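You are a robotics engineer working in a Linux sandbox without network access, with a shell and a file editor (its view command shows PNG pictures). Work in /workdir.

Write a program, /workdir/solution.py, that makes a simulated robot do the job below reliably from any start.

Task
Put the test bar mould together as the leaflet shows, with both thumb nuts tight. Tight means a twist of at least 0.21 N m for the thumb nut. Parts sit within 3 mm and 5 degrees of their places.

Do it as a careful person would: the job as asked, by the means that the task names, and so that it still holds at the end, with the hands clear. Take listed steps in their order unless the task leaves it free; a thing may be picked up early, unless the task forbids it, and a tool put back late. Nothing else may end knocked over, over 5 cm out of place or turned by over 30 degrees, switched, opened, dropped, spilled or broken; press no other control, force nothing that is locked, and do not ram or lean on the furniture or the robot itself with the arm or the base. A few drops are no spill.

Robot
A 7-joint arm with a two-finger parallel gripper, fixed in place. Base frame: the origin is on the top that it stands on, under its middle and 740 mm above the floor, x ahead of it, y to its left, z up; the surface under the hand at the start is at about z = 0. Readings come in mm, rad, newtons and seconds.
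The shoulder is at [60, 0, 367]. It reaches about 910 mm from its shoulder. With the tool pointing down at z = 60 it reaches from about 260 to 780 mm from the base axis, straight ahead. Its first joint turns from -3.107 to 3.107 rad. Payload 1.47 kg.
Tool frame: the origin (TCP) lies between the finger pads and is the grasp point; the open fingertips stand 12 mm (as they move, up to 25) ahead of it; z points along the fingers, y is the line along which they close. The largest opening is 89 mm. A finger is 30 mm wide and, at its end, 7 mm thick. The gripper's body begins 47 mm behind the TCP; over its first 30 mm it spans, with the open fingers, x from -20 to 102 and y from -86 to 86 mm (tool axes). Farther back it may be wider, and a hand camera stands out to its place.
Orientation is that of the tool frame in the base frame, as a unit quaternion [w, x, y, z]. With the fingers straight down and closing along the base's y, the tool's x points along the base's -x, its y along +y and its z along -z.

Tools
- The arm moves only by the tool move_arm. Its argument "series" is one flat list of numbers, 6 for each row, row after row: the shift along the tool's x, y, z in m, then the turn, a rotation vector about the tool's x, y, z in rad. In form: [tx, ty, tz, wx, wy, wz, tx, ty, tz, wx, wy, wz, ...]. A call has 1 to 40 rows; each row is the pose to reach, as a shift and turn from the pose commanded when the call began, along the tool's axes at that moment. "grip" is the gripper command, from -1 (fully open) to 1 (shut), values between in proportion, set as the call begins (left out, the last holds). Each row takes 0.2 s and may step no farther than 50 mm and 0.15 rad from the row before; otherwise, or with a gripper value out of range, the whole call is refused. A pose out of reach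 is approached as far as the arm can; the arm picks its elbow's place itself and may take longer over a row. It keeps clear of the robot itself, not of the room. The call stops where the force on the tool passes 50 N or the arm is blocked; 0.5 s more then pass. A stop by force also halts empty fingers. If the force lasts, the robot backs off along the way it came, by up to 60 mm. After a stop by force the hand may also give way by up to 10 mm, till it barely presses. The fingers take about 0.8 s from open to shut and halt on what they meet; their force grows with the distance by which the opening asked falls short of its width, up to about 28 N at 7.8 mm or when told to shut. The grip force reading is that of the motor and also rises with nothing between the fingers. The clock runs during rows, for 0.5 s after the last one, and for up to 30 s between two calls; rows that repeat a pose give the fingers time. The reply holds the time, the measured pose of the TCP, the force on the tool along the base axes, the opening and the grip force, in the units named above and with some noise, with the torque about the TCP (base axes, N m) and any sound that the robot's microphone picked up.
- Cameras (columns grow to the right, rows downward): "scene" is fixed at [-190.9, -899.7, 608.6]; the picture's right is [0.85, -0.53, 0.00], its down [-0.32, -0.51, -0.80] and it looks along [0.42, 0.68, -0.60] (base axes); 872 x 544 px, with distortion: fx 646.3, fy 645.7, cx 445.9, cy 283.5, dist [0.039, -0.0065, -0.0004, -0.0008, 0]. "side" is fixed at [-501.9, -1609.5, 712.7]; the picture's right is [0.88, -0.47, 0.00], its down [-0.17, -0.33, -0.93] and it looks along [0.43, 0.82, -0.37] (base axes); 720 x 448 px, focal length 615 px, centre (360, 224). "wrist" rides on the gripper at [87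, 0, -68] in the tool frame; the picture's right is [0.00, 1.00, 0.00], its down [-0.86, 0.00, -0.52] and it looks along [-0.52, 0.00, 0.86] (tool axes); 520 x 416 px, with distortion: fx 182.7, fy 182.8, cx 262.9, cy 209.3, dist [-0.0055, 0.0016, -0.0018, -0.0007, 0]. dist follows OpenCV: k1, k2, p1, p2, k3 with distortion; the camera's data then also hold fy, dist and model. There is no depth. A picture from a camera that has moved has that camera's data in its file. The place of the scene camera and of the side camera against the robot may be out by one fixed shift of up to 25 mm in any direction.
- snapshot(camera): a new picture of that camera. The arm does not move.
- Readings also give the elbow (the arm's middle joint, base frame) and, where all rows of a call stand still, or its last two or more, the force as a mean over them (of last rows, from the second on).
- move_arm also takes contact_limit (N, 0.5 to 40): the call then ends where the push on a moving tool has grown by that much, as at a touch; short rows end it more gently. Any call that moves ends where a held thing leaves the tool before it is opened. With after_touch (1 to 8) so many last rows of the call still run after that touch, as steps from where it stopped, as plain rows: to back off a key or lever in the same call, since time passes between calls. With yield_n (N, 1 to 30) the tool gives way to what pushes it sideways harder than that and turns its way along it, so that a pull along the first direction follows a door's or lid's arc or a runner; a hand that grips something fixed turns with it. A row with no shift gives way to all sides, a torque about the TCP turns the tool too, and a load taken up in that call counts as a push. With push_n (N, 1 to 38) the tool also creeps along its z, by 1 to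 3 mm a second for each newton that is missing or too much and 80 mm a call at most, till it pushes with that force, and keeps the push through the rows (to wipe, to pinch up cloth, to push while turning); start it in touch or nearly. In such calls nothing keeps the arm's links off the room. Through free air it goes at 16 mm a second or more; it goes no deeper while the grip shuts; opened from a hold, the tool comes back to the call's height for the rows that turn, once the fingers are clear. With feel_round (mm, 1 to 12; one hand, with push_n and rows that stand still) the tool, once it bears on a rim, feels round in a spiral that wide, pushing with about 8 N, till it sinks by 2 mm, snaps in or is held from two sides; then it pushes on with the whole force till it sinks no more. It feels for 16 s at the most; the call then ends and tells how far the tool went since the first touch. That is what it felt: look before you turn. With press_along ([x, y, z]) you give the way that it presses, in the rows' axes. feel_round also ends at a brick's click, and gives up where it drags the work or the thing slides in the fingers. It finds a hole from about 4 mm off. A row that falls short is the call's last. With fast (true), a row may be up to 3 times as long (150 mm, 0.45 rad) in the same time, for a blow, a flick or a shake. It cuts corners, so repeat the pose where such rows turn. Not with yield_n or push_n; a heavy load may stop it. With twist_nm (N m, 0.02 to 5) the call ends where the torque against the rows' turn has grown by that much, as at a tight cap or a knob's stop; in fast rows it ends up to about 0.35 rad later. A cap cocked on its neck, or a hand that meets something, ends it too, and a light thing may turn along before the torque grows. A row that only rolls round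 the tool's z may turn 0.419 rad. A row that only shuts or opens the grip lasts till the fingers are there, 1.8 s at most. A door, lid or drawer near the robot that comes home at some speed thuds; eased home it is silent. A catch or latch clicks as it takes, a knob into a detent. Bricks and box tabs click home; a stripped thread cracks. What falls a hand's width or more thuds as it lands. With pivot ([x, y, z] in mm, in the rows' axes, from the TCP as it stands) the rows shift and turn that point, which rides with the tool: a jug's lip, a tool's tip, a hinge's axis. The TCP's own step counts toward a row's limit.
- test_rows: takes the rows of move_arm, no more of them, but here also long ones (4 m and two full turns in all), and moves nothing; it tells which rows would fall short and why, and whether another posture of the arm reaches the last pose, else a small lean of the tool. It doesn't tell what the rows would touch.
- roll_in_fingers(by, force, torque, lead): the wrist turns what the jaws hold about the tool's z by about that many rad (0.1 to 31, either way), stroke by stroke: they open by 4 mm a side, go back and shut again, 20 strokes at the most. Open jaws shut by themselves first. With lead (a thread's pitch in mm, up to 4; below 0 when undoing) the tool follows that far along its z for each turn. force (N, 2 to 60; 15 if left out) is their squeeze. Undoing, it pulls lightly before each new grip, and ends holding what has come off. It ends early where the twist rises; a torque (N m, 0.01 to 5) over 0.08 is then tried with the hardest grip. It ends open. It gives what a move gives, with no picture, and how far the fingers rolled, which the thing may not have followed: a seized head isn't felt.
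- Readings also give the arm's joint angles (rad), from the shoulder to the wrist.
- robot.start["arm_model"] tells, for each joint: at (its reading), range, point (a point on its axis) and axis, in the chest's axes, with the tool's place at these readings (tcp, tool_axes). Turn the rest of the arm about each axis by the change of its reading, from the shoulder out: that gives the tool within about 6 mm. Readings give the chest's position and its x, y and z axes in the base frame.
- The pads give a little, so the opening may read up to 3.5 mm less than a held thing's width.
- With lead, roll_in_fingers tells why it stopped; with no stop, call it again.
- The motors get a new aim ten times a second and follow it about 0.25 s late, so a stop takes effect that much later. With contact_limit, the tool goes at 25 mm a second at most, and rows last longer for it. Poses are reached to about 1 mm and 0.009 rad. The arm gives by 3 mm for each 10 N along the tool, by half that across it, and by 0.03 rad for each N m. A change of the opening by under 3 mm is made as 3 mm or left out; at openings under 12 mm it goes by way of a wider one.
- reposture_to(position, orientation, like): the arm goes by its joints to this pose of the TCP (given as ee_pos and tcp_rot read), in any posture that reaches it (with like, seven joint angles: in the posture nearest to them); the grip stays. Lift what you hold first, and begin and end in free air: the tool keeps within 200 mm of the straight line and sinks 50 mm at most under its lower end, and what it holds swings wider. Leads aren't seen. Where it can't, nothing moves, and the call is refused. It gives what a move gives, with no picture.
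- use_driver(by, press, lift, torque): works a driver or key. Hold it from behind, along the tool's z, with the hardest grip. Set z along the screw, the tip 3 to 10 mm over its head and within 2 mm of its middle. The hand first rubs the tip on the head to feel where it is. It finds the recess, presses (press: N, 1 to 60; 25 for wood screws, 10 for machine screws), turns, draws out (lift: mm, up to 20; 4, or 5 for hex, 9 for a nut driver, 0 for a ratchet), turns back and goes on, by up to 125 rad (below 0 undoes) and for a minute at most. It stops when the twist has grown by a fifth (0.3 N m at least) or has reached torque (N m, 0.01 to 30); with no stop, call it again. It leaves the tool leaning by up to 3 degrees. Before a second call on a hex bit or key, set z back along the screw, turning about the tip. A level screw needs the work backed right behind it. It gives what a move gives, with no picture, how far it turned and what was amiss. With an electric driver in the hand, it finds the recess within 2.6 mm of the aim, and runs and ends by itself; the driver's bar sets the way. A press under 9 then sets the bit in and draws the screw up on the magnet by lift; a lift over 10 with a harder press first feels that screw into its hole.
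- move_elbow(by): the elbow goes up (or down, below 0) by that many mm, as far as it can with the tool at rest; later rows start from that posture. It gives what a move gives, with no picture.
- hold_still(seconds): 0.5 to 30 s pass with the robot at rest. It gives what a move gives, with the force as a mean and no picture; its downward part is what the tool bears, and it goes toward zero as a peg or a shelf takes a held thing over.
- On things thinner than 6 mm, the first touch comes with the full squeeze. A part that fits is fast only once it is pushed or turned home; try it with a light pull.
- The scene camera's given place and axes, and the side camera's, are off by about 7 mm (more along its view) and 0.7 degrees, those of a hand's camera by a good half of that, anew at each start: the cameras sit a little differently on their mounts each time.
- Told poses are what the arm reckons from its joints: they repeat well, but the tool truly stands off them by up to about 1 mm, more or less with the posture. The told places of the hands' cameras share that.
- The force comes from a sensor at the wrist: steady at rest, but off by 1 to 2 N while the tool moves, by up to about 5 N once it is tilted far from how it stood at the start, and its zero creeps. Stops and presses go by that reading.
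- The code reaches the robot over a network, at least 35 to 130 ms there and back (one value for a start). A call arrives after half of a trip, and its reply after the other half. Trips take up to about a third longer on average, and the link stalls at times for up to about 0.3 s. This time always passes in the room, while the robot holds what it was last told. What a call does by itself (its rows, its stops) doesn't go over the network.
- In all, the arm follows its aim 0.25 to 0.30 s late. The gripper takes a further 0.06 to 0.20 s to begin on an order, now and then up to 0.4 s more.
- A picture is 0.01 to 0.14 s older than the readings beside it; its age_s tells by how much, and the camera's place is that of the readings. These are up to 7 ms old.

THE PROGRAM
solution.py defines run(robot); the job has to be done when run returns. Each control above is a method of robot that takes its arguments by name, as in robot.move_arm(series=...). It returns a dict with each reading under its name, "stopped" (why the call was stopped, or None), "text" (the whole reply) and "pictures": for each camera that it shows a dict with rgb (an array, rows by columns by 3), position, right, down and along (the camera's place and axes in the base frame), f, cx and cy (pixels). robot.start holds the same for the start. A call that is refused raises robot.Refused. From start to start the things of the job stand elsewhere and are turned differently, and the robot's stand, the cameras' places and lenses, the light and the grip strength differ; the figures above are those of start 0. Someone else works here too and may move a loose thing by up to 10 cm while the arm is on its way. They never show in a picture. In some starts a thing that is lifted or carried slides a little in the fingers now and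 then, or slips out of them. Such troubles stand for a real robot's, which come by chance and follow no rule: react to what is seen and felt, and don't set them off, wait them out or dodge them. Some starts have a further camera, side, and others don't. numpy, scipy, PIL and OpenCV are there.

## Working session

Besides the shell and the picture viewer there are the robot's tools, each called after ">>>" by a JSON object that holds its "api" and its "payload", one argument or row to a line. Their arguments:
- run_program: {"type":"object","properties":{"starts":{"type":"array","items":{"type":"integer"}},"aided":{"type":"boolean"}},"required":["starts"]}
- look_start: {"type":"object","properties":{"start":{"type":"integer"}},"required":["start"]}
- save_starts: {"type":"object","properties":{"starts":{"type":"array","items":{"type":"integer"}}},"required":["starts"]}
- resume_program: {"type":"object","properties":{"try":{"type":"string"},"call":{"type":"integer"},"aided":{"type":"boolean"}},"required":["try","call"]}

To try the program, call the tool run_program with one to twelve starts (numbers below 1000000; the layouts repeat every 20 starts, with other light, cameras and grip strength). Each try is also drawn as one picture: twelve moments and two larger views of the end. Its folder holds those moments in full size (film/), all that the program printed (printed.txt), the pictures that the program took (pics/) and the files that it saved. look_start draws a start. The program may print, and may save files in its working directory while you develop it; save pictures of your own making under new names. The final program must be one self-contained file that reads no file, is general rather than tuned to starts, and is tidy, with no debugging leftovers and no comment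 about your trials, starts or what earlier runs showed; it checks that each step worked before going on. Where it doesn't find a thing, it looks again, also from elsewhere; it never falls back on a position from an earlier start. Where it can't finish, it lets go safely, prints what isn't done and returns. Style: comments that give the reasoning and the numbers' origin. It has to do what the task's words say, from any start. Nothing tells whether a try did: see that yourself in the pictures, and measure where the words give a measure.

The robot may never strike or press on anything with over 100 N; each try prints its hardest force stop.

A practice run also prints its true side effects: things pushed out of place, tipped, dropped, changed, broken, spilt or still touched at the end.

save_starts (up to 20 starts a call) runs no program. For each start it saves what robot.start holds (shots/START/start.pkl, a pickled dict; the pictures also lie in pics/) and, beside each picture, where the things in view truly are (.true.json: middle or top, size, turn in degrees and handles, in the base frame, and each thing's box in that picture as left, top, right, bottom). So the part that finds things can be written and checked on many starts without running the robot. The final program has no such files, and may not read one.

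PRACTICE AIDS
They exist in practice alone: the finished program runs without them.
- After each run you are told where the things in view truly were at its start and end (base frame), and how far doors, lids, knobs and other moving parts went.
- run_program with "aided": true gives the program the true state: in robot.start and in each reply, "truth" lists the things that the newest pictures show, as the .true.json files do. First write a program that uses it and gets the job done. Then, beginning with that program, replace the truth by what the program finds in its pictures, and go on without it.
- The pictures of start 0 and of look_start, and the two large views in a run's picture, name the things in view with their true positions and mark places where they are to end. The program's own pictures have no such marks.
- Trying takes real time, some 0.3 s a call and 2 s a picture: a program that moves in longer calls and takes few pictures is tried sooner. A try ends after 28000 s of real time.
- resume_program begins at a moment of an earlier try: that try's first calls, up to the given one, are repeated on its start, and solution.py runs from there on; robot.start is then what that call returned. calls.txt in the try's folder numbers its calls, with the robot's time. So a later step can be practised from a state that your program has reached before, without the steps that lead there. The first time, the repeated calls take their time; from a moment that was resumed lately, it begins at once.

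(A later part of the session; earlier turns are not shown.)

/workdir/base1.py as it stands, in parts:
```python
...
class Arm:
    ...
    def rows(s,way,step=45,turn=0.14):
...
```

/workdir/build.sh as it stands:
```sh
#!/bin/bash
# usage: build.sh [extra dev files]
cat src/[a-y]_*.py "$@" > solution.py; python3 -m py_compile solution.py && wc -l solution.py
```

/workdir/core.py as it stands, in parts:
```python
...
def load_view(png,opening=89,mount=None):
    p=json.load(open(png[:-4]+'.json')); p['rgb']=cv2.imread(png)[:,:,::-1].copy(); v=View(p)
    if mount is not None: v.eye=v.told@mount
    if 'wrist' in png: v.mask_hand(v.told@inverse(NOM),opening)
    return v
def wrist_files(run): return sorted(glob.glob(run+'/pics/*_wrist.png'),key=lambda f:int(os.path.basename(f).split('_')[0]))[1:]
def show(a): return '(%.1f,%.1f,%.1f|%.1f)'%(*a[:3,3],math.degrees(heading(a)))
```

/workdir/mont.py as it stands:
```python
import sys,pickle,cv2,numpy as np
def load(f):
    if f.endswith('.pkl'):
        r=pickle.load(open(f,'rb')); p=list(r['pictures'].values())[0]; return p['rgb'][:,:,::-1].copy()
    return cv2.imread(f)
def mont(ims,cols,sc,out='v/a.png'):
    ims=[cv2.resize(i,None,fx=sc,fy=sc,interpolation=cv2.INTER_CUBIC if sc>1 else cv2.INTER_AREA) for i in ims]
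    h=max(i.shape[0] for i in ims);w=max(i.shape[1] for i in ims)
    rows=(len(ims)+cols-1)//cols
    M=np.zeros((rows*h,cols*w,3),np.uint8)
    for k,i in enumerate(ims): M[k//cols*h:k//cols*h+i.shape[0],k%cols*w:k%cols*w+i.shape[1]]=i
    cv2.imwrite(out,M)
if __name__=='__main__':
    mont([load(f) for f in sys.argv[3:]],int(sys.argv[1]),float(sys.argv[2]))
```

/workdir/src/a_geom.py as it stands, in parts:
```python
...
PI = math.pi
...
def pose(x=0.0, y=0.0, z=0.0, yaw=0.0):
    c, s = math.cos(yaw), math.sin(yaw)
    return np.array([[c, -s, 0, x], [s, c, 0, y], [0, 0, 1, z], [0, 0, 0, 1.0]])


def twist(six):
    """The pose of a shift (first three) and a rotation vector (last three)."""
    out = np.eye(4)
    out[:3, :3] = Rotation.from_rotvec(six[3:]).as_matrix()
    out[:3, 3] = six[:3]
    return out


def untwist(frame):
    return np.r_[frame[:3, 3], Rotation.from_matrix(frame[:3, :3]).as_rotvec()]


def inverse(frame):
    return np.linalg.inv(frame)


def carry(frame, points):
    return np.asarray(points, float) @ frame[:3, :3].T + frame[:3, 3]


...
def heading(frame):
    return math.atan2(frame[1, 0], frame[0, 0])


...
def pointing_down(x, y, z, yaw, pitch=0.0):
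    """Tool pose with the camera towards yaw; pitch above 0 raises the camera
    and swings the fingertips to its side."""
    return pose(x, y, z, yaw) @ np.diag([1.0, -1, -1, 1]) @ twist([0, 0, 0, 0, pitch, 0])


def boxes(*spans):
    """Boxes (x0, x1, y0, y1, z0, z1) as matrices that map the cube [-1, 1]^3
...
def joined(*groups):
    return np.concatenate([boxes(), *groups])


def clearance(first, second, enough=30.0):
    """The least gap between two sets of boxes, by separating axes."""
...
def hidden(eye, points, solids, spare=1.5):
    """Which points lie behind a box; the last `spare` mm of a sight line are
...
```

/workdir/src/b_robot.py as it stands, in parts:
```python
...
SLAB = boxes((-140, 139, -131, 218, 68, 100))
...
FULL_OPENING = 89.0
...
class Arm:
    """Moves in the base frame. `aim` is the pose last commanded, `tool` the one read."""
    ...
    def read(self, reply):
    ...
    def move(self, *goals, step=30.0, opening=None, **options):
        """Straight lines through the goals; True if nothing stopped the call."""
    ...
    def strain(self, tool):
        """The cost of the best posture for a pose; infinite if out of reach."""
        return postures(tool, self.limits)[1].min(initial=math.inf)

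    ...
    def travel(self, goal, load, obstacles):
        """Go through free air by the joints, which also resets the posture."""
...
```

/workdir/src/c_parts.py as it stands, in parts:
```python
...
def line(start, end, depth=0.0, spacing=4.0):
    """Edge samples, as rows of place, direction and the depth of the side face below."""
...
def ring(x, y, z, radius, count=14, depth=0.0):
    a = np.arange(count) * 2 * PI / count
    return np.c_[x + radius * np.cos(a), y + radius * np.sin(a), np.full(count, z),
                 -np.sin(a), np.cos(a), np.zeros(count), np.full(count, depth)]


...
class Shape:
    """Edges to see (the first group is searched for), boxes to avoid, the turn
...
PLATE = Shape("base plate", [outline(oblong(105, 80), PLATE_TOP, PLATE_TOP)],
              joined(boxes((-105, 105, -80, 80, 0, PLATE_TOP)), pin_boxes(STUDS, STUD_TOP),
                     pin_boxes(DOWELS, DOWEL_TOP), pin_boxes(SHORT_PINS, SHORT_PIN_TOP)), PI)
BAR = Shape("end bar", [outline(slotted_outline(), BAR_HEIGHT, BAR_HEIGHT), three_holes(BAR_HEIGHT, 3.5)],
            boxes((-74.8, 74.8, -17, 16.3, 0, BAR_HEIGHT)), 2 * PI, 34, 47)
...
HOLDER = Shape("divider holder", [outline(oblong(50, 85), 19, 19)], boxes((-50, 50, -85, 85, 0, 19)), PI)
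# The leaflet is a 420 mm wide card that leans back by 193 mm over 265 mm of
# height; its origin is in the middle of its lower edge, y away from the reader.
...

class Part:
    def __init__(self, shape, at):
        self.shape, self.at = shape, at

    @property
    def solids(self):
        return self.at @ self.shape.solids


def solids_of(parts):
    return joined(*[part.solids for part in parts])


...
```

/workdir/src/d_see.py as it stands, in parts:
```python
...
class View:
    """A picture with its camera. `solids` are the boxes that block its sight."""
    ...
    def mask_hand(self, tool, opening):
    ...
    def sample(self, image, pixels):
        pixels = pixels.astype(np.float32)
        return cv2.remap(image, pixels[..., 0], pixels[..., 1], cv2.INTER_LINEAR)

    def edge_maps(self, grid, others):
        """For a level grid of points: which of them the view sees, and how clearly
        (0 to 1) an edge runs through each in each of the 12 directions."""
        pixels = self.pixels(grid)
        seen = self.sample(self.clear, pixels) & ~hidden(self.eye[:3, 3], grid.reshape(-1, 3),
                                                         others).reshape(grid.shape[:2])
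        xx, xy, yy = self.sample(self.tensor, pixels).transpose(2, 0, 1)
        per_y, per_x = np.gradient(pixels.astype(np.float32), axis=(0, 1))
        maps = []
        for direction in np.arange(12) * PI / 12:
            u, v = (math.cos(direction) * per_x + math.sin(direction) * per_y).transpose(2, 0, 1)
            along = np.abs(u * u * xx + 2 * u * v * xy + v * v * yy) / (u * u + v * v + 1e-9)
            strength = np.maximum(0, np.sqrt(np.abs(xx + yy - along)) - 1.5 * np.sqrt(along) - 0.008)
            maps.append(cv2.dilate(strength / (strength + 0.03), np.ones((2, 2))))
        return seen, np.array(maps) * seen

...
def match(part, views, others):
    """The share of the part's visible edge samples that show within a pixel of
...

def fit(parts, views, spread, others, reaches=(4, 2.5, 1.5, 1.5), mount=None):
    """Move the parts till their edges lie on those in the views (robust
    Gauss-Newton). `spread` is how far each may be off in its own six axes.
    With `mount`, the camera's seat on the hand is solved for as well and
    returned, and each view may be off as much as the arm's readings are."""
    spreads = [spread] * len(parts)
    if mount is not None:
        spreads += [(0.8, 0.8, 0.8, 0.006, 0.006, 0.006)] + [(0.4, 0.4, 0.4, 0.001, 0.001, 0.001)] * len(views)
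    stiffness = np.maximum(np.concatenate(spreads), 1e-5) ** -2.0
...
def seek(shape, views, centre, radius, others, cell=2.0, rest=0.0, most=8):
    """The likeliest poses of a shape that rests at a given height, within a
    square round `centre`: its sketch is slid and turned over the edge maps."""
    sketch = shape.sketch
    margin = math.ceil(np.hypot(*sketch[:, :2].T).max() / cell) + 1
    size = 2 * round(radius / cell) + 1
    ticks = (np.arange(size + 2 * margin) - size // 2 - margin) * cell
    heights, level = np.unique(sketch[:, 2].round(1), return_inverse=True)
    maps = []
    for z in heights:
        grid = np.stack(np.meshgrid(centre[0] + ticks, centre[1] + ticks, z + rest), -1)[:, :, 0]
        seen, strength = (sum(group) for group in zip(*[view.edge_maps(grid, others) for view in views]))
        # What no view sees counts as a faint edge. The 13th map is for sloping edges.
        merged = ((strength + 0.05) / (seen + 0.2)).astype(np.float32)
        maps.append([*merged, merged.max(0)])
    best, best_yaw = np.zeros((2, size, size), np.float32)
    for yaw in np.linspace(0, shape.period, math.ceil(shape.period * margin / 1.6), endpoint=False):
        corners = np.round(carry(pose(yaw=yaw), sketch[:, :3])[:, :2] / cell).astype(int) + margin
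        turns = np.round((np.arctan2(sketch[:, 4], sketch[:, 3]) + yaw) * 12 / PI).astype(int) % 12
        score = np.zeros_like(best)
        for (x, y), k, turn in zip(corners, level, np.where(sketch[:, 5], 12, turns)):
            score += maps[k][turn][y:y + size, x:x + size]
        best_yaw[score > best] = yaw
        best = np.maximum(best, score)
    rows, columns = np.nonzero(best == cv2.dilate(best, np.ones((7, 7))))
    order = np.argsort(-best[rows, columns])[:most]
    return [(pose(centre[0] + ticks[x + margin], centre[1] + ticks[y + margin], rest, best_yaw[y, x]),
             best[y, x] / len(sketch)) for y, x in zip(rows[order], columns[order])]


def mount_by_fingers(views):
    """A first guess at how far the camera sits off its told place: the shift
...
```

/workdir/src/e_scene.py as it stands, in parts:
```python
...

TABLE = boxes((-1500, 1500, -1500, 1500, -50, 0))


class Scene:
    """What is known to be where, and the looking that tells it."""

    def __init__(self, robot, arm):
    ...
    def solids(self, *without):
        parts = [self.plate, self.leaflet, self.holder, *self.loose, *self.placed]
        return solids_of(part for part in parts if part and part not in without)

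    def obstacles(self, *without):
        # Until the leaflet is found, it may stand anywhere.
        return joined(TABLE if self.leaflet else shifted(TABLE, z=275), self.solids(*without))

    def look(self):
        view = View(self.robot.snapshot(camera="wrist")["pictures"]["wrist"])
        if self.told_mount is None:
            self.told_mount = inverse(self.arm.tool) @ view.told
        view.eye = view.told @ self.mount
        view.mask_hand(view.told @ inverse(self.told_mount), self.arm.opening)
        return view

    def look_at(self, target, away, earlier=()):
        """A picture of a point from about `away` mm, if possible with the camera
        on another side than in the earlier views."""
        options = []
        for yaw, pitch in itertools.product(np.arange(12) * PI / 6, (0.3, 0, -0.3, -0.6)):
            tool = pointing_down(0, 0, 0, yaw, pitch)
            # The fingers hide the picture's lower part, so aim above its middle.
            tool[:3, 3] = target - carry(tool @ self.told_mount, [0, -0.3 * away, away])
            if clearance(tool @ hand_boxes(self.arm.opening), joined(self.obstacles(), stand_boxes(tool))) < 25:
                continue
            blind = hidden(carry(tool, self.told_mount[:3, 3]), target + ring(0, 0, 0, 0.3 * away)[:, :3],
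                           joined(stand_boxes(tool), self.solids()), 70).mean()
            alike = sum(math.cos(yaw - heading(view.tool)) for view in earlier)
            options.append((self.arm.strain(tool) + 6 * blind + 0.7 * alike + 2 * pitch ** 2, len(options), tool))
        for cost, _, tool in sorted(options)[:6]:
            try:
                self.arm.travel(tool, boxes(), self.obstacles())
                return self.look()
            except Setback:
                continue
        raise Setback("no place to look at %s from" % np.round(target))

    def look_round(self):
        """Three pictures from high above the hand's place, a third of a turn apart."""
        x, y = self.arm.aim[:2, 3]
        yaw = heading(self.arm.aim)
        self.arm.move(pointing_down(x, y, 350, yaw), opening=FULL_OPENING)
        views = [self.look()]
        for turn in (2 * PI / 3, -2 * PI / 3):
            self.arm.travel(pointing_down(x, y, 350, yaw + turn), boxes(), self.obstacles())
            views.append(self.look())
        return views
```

```bash
cd /workdir; python3 - <<'E'
s=open('src/c_parts.py').read()
i=s.index('# The leaflet is a'); j=s.index('class Part')
s=s[:i]+'''# The leaflet is a 420 x 306 mm card that leans back at 60 degrees on a 193 mm
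# foot; its origin is in the middle of its lower edge, y away from the reader.
LEAFLET_FACE = twist([0, 0, 0, PI / 3, 0, 0])
LEAFLET_CORNERS = carry(LEAFLET_FACE, [(-210, 0, 0), (210, 0, 0), (210, 306, 0), (-210, 306, 0)])
LEAFLET = Shape("leaflet", [np.vstack([line(a, b, 0, 20 if a[2] == b[2] else 35) for a, b in
                                       zip(LEAFLET_CORNERS, np.roll(LEAFLET_CORNERS, 1, 0))])],
                joined(LEAFLET_FACE @ boxes((-210, 210, 0, 306, -3, 0)), boxes((-180, 180, 95, 195, 0, 150))),
                2 * PI)


'''+s[j:]
open('src/c_parts.py','w').write(s)
s=open('src/d_see.py').read()
s=s.replace('''        per_y, per_x = np.gradient(pixels.astype(np.float32), axis=(0, 1))
''','''        per_y, per_x = np.gradient(pixels.astype(np.float32), axis=(0, 1))
        # Towards the horizon, many points crowd into one pixel and tell nothing.
        seen &= np.abs(per_x[..., 0] * per_y[..., 1] - per_x[..., 1] * per_y[..., 0]) > 0.1
''')
s=s.replace('''def fit(parts''','''def tint(part, views, others):
    """How much redder and bluer than the table round it a part's top is."""
    top = ring(0, 0, 0, 0.6, 8)[:, :3] @ part.shape.solids[0, :3, :3] + [0, 0, part.shape.height]
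    table = ring(*part.at[:2, 3], 0, part.shape.length / 2 + 45, 24)[:, :3]
    medians = []
    for points in (carry(part.at, top), table):
        colours = []
        for view in views:
            pixels = view.pixels(points)[None]
            seen = (view.sample(view.clear, pixels)[0] > 0) & ~hidden(view.eye[:3, 3], points, others)
            colours.append(view.sample(view.rgb, pixels)[0, seen])
        logs = np.log(np.vstack(colours) + 4.0)
        medians.append(np.median(logs[:, ::2] - logs[:, 1:2], 0) if len(logs) else np.full(2, np.nan))
    return medians[0] - medians[1]


def fit(parts''')
s=s.replace('''    return [(pose(centre[0] + ticks[x + margin], centre[1] + ticks[y + margin], rest, best_yaw[y, x]),
             best[y, x] / len(sketch)) for y, x in zip(rows[order], columns[order])]''','''    return [pose(centre[0] + ticks[x + margin], centre[1] + ticks[y + margin], rest, best_yaw[y, x])
            for y, x in zip(rows[order], columns[order])]''')
open('src/d_see.py','w').write(s)

s=open('src/e_scene.py').read()
i=s.index('    def look(self):'); j=s.index('    def look_at')
s=s[:i]+'''    def snapshot(self):
        return View(self.robot.snapshot(camera="wrist")["pictures"]["wrist"])

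    def mounted(self, view):
        view.eye = view.told @ self.mount
        view.mask_hand(view.told @ inverse(self.told_mount), self.arm.opening)
        return view

    def look(self):
        return self.mounted(self.snapshot())

'''+s[j:]
s=s.replace('''        for yaw, pitch in itertools.product(np.arange(12) * PI / 6, (0.3, 0, -0.3, -0.6)):''','''        for yaw, pitch, far in itertools.product(np.arange(12) * PI / 6, (0.3, 0, -0.3, -0.6), (1, 1.4)):''')
s=s.replace("[0, -0.3 * away, away])","[0, -0.3 * far * away, far * away])")
s=s.replace('''            options.append((self.arm.strain(tool) + 6 * blind + 0.7 * alike + 2 * pitch ** 2, len(options), tool))
        for cost, _, tool in sorted(options)[:6]:''','''            options.append((self.arm.strain(tool) + 6 * blind + 0.7 * alike + 2 * pitch ** 2 + 5 * far, tool))
        for _, tool in sorted(options, key=lambda option: option[0])[:6]:''')
i=s.index('    def look_round')
s=s[:i]+'''    def look_round(self, x, y):
        """Three pictures from high above a place, a third of a turn apart. They
        also give a first calibration of the camera."""
        views, mounts, yaw = [], [], heading(self.arm.aim)
        for turn in (0, 2 * PI / 3, -2 * PI / 3):
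            self.arm.travel(pointing_down(x, y, SURVEY_HEIGHT, yaw + turn), boxes(), self.obstacles())
            views.append(self.snapshot())
            mounts.append(untwist(inverse(self.arm.tool) @ views[-1].told))
        self.told_mount = twist(np.mean(mounts, 0))
        self.mount = mount_by_fingers([self.mounted(view) for view in views])
        return [self.mounted(view) for view in views]

    def spot(self, shape, views, centre, radius, wanted, cell=2.0, rest=0.0):
        """Up to `wanted` new parts of a shape that the views show, best first."""
        others, found = joined(SLAB, self.solids()), []
        for at in seek(shape, views, centre, radius, others, cell, rest, 6 + 4 * wanted):
            for turn in (0, PI) if shape is BAR else (0,):
                part = Part(shape, at @ pose(yaw=turn))
                fit([part], views, (2 * cell, 2 * cell, 0, 0, 0, 0.1), others)
                share, count = match(part, views, others)
                # Few visible samples can match by chance.
                found.append((share * count / (count + len(shape.sketch) / 2), part))
        chosen = []
        for merit, part in sorted(found, key=lambda pair: -pair[0]):
            if len(chosen) < wanted and merit > 0.45 and self.plausible(part, views, chosen):
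                chosen.append(part)
        return chosen

    def plausible(self, part, views, neighbours):
        """Right in colour, and not inside something else."""
        if clearance(part.solids, joined(FOOT, self.solids(self.holder), solids_of(neighbours))) < -2:
            return False
        if part.shape is LEAFLET:
            return carry(inverse(part.at), self.plate.at[:3, 3])[1] < 0
        return True

    def survey(self):
        self.arm.move(pointing_down(*self.arm.aim[:2, 3], SURVEY_HEIGHT, heading(self.arm.aim)), opening=FULL_OPENING)
        views = self.look_round(*self.arm.aim[:2, 3])
        self.plate = self.spot(PLATE, views, self.arm.aim[:2, 3], 520, 1, 3)[0]
        for _ in range(2):
            views.append(self.look_at(self.plate.at[:3, 3], 400, views[3:]))
        self.mount = fit([self.plate], views, (3, 3, 0, 0, 0, 0.02), SLAB, mount=self.mount)
        self.leaflet = self.spot(LEAFLET, views, self.plate.at[:2, 3], 340, 1, 4)[0]
        print('plate', untwist(self.plate.at).round(2), 'leaflet', untwist(self.leaflet.at).round(2), untwist(self.mount).round(3))
        for x, away in ((-320, 280), (0, 220), (320, 280)):
            pair = []
            for _ in range(2):
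                pair.append(self.look_at(carry(self.plate.at, [x, 0, 0]), away, pair))
'''
s=s.replace('''TABLE = boxes((-1500, 1500, -1500, 1500, -50, 0))
''','''TABLE = boxes((-1500, 1500, -1500, 1500, -50, 0))
# The stand's foot under the slab.
FOOT = boxes((-110, 80, -80, 160, 0, 68))
# Well over the leaflet, which at 265 mm is the tallest thing on the table.
SURVEY_HEIGHT = 350.0
''')
open('src/e_scene.py','w').write(s)
E
cat > dev_survey.py <<'E'

def run(robot):
    arm=Arm(robot); sc=Scene(robot,arm); sc.survey(); print(untwist(sc.told_mount).round(3))
E
cat > t6.py <<'E'
from core import *
import mont,time,sys
for run in sys.argv[1:]:
    sc=Scene(None,None)
    V=[load_view(f) for f in wrist_files(run)[:3]]; m0=mount_by_fingers(V)
    V=[load_view(f,89,m0) for f in wrist_files(run)[:5]]
    sc.plate=sc.spot(PLATE,V[:3],V[0].tool[:2,3],520,1,3)[0]
    m=fit([sc.plate],V,(3,3,0,0,0,.02),SLAB,mount=m0)
    l=sc.spot(LEAFLET,V,sc.plate.at[:2,3],340,2,4)
    print(run,show(sc.plate.at),'%.2f %d'%match(sc.plate,V,SLAB),tint(sc.plate,V,SLAB),[(show(x.at),'%.2f %d'%match(x,V,SLAB)) for x in l])
E
python3 t6.py runs/007*; ./build.sh dev_survey.py
```

```text
runs/007_start0 (241.6,-248.9,0.0|90.2) 0.89 681 [-0.032  0.116] [('(478.6,-312.7,0.0|-92.6)', '0.85 97')]
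824 solution.pyTraceback (most recent call last):
  File "/workdir/t6.py", line 7, in <module>
    sc.plate=sc.spot(PLATE,V[:3],V[0].tool[:2,3],520,1,3)[0]
             ~~~~~~~~~~~~~~~~~~~~~~~~~~~~~~~~~~~~~~~~~~~~^^^
IndexError: list index out of range
```

```bash
cd /workdir; python3 - <<'E'
s=open('src/e_scene.py').read()
s=s.replace('''                fit([part], views, (2 * cell, 2 * cell, 0, 0, 0, 0.1), others)
''','''                # The plate comes first, when the camera's tilt is not yet known.
                fit([part], views, (2 * cell, 2 * cell, 0, 0, 0, 0.1), others, mount=None if self.plate else self.mount)
''')
open('src/e_scene.py','w').write(s)
E
sed -i 's/    sc.plate=sc.spot/    sc.mount=m0; sc.plate=sc.spot/' t6.py; python3 t6.py runs/007*; ./build.sh dev_survey.py
```

```text
runs/007_start0 (241.6,-248.8,0.0|90.2) 0.89 682 [-0.032  0.116] [('(478.6,-312.5,0.0|-92.6)', '0.84 97')]
runs/007_start19 (503.0,-203.8,0.0|135.0) 0.93 355 [-0.035  0.114] [('(400.6,-312.7,-0.0|131.3)', '0.89 138')]
runs/007_start5 (548.7,-244.3,0.0|0.3) 0.83 654 [-0.026  0.102] [('(615.0,-487.4,0.0|-178.2)', '0.71 94')]
825 solution.py
```

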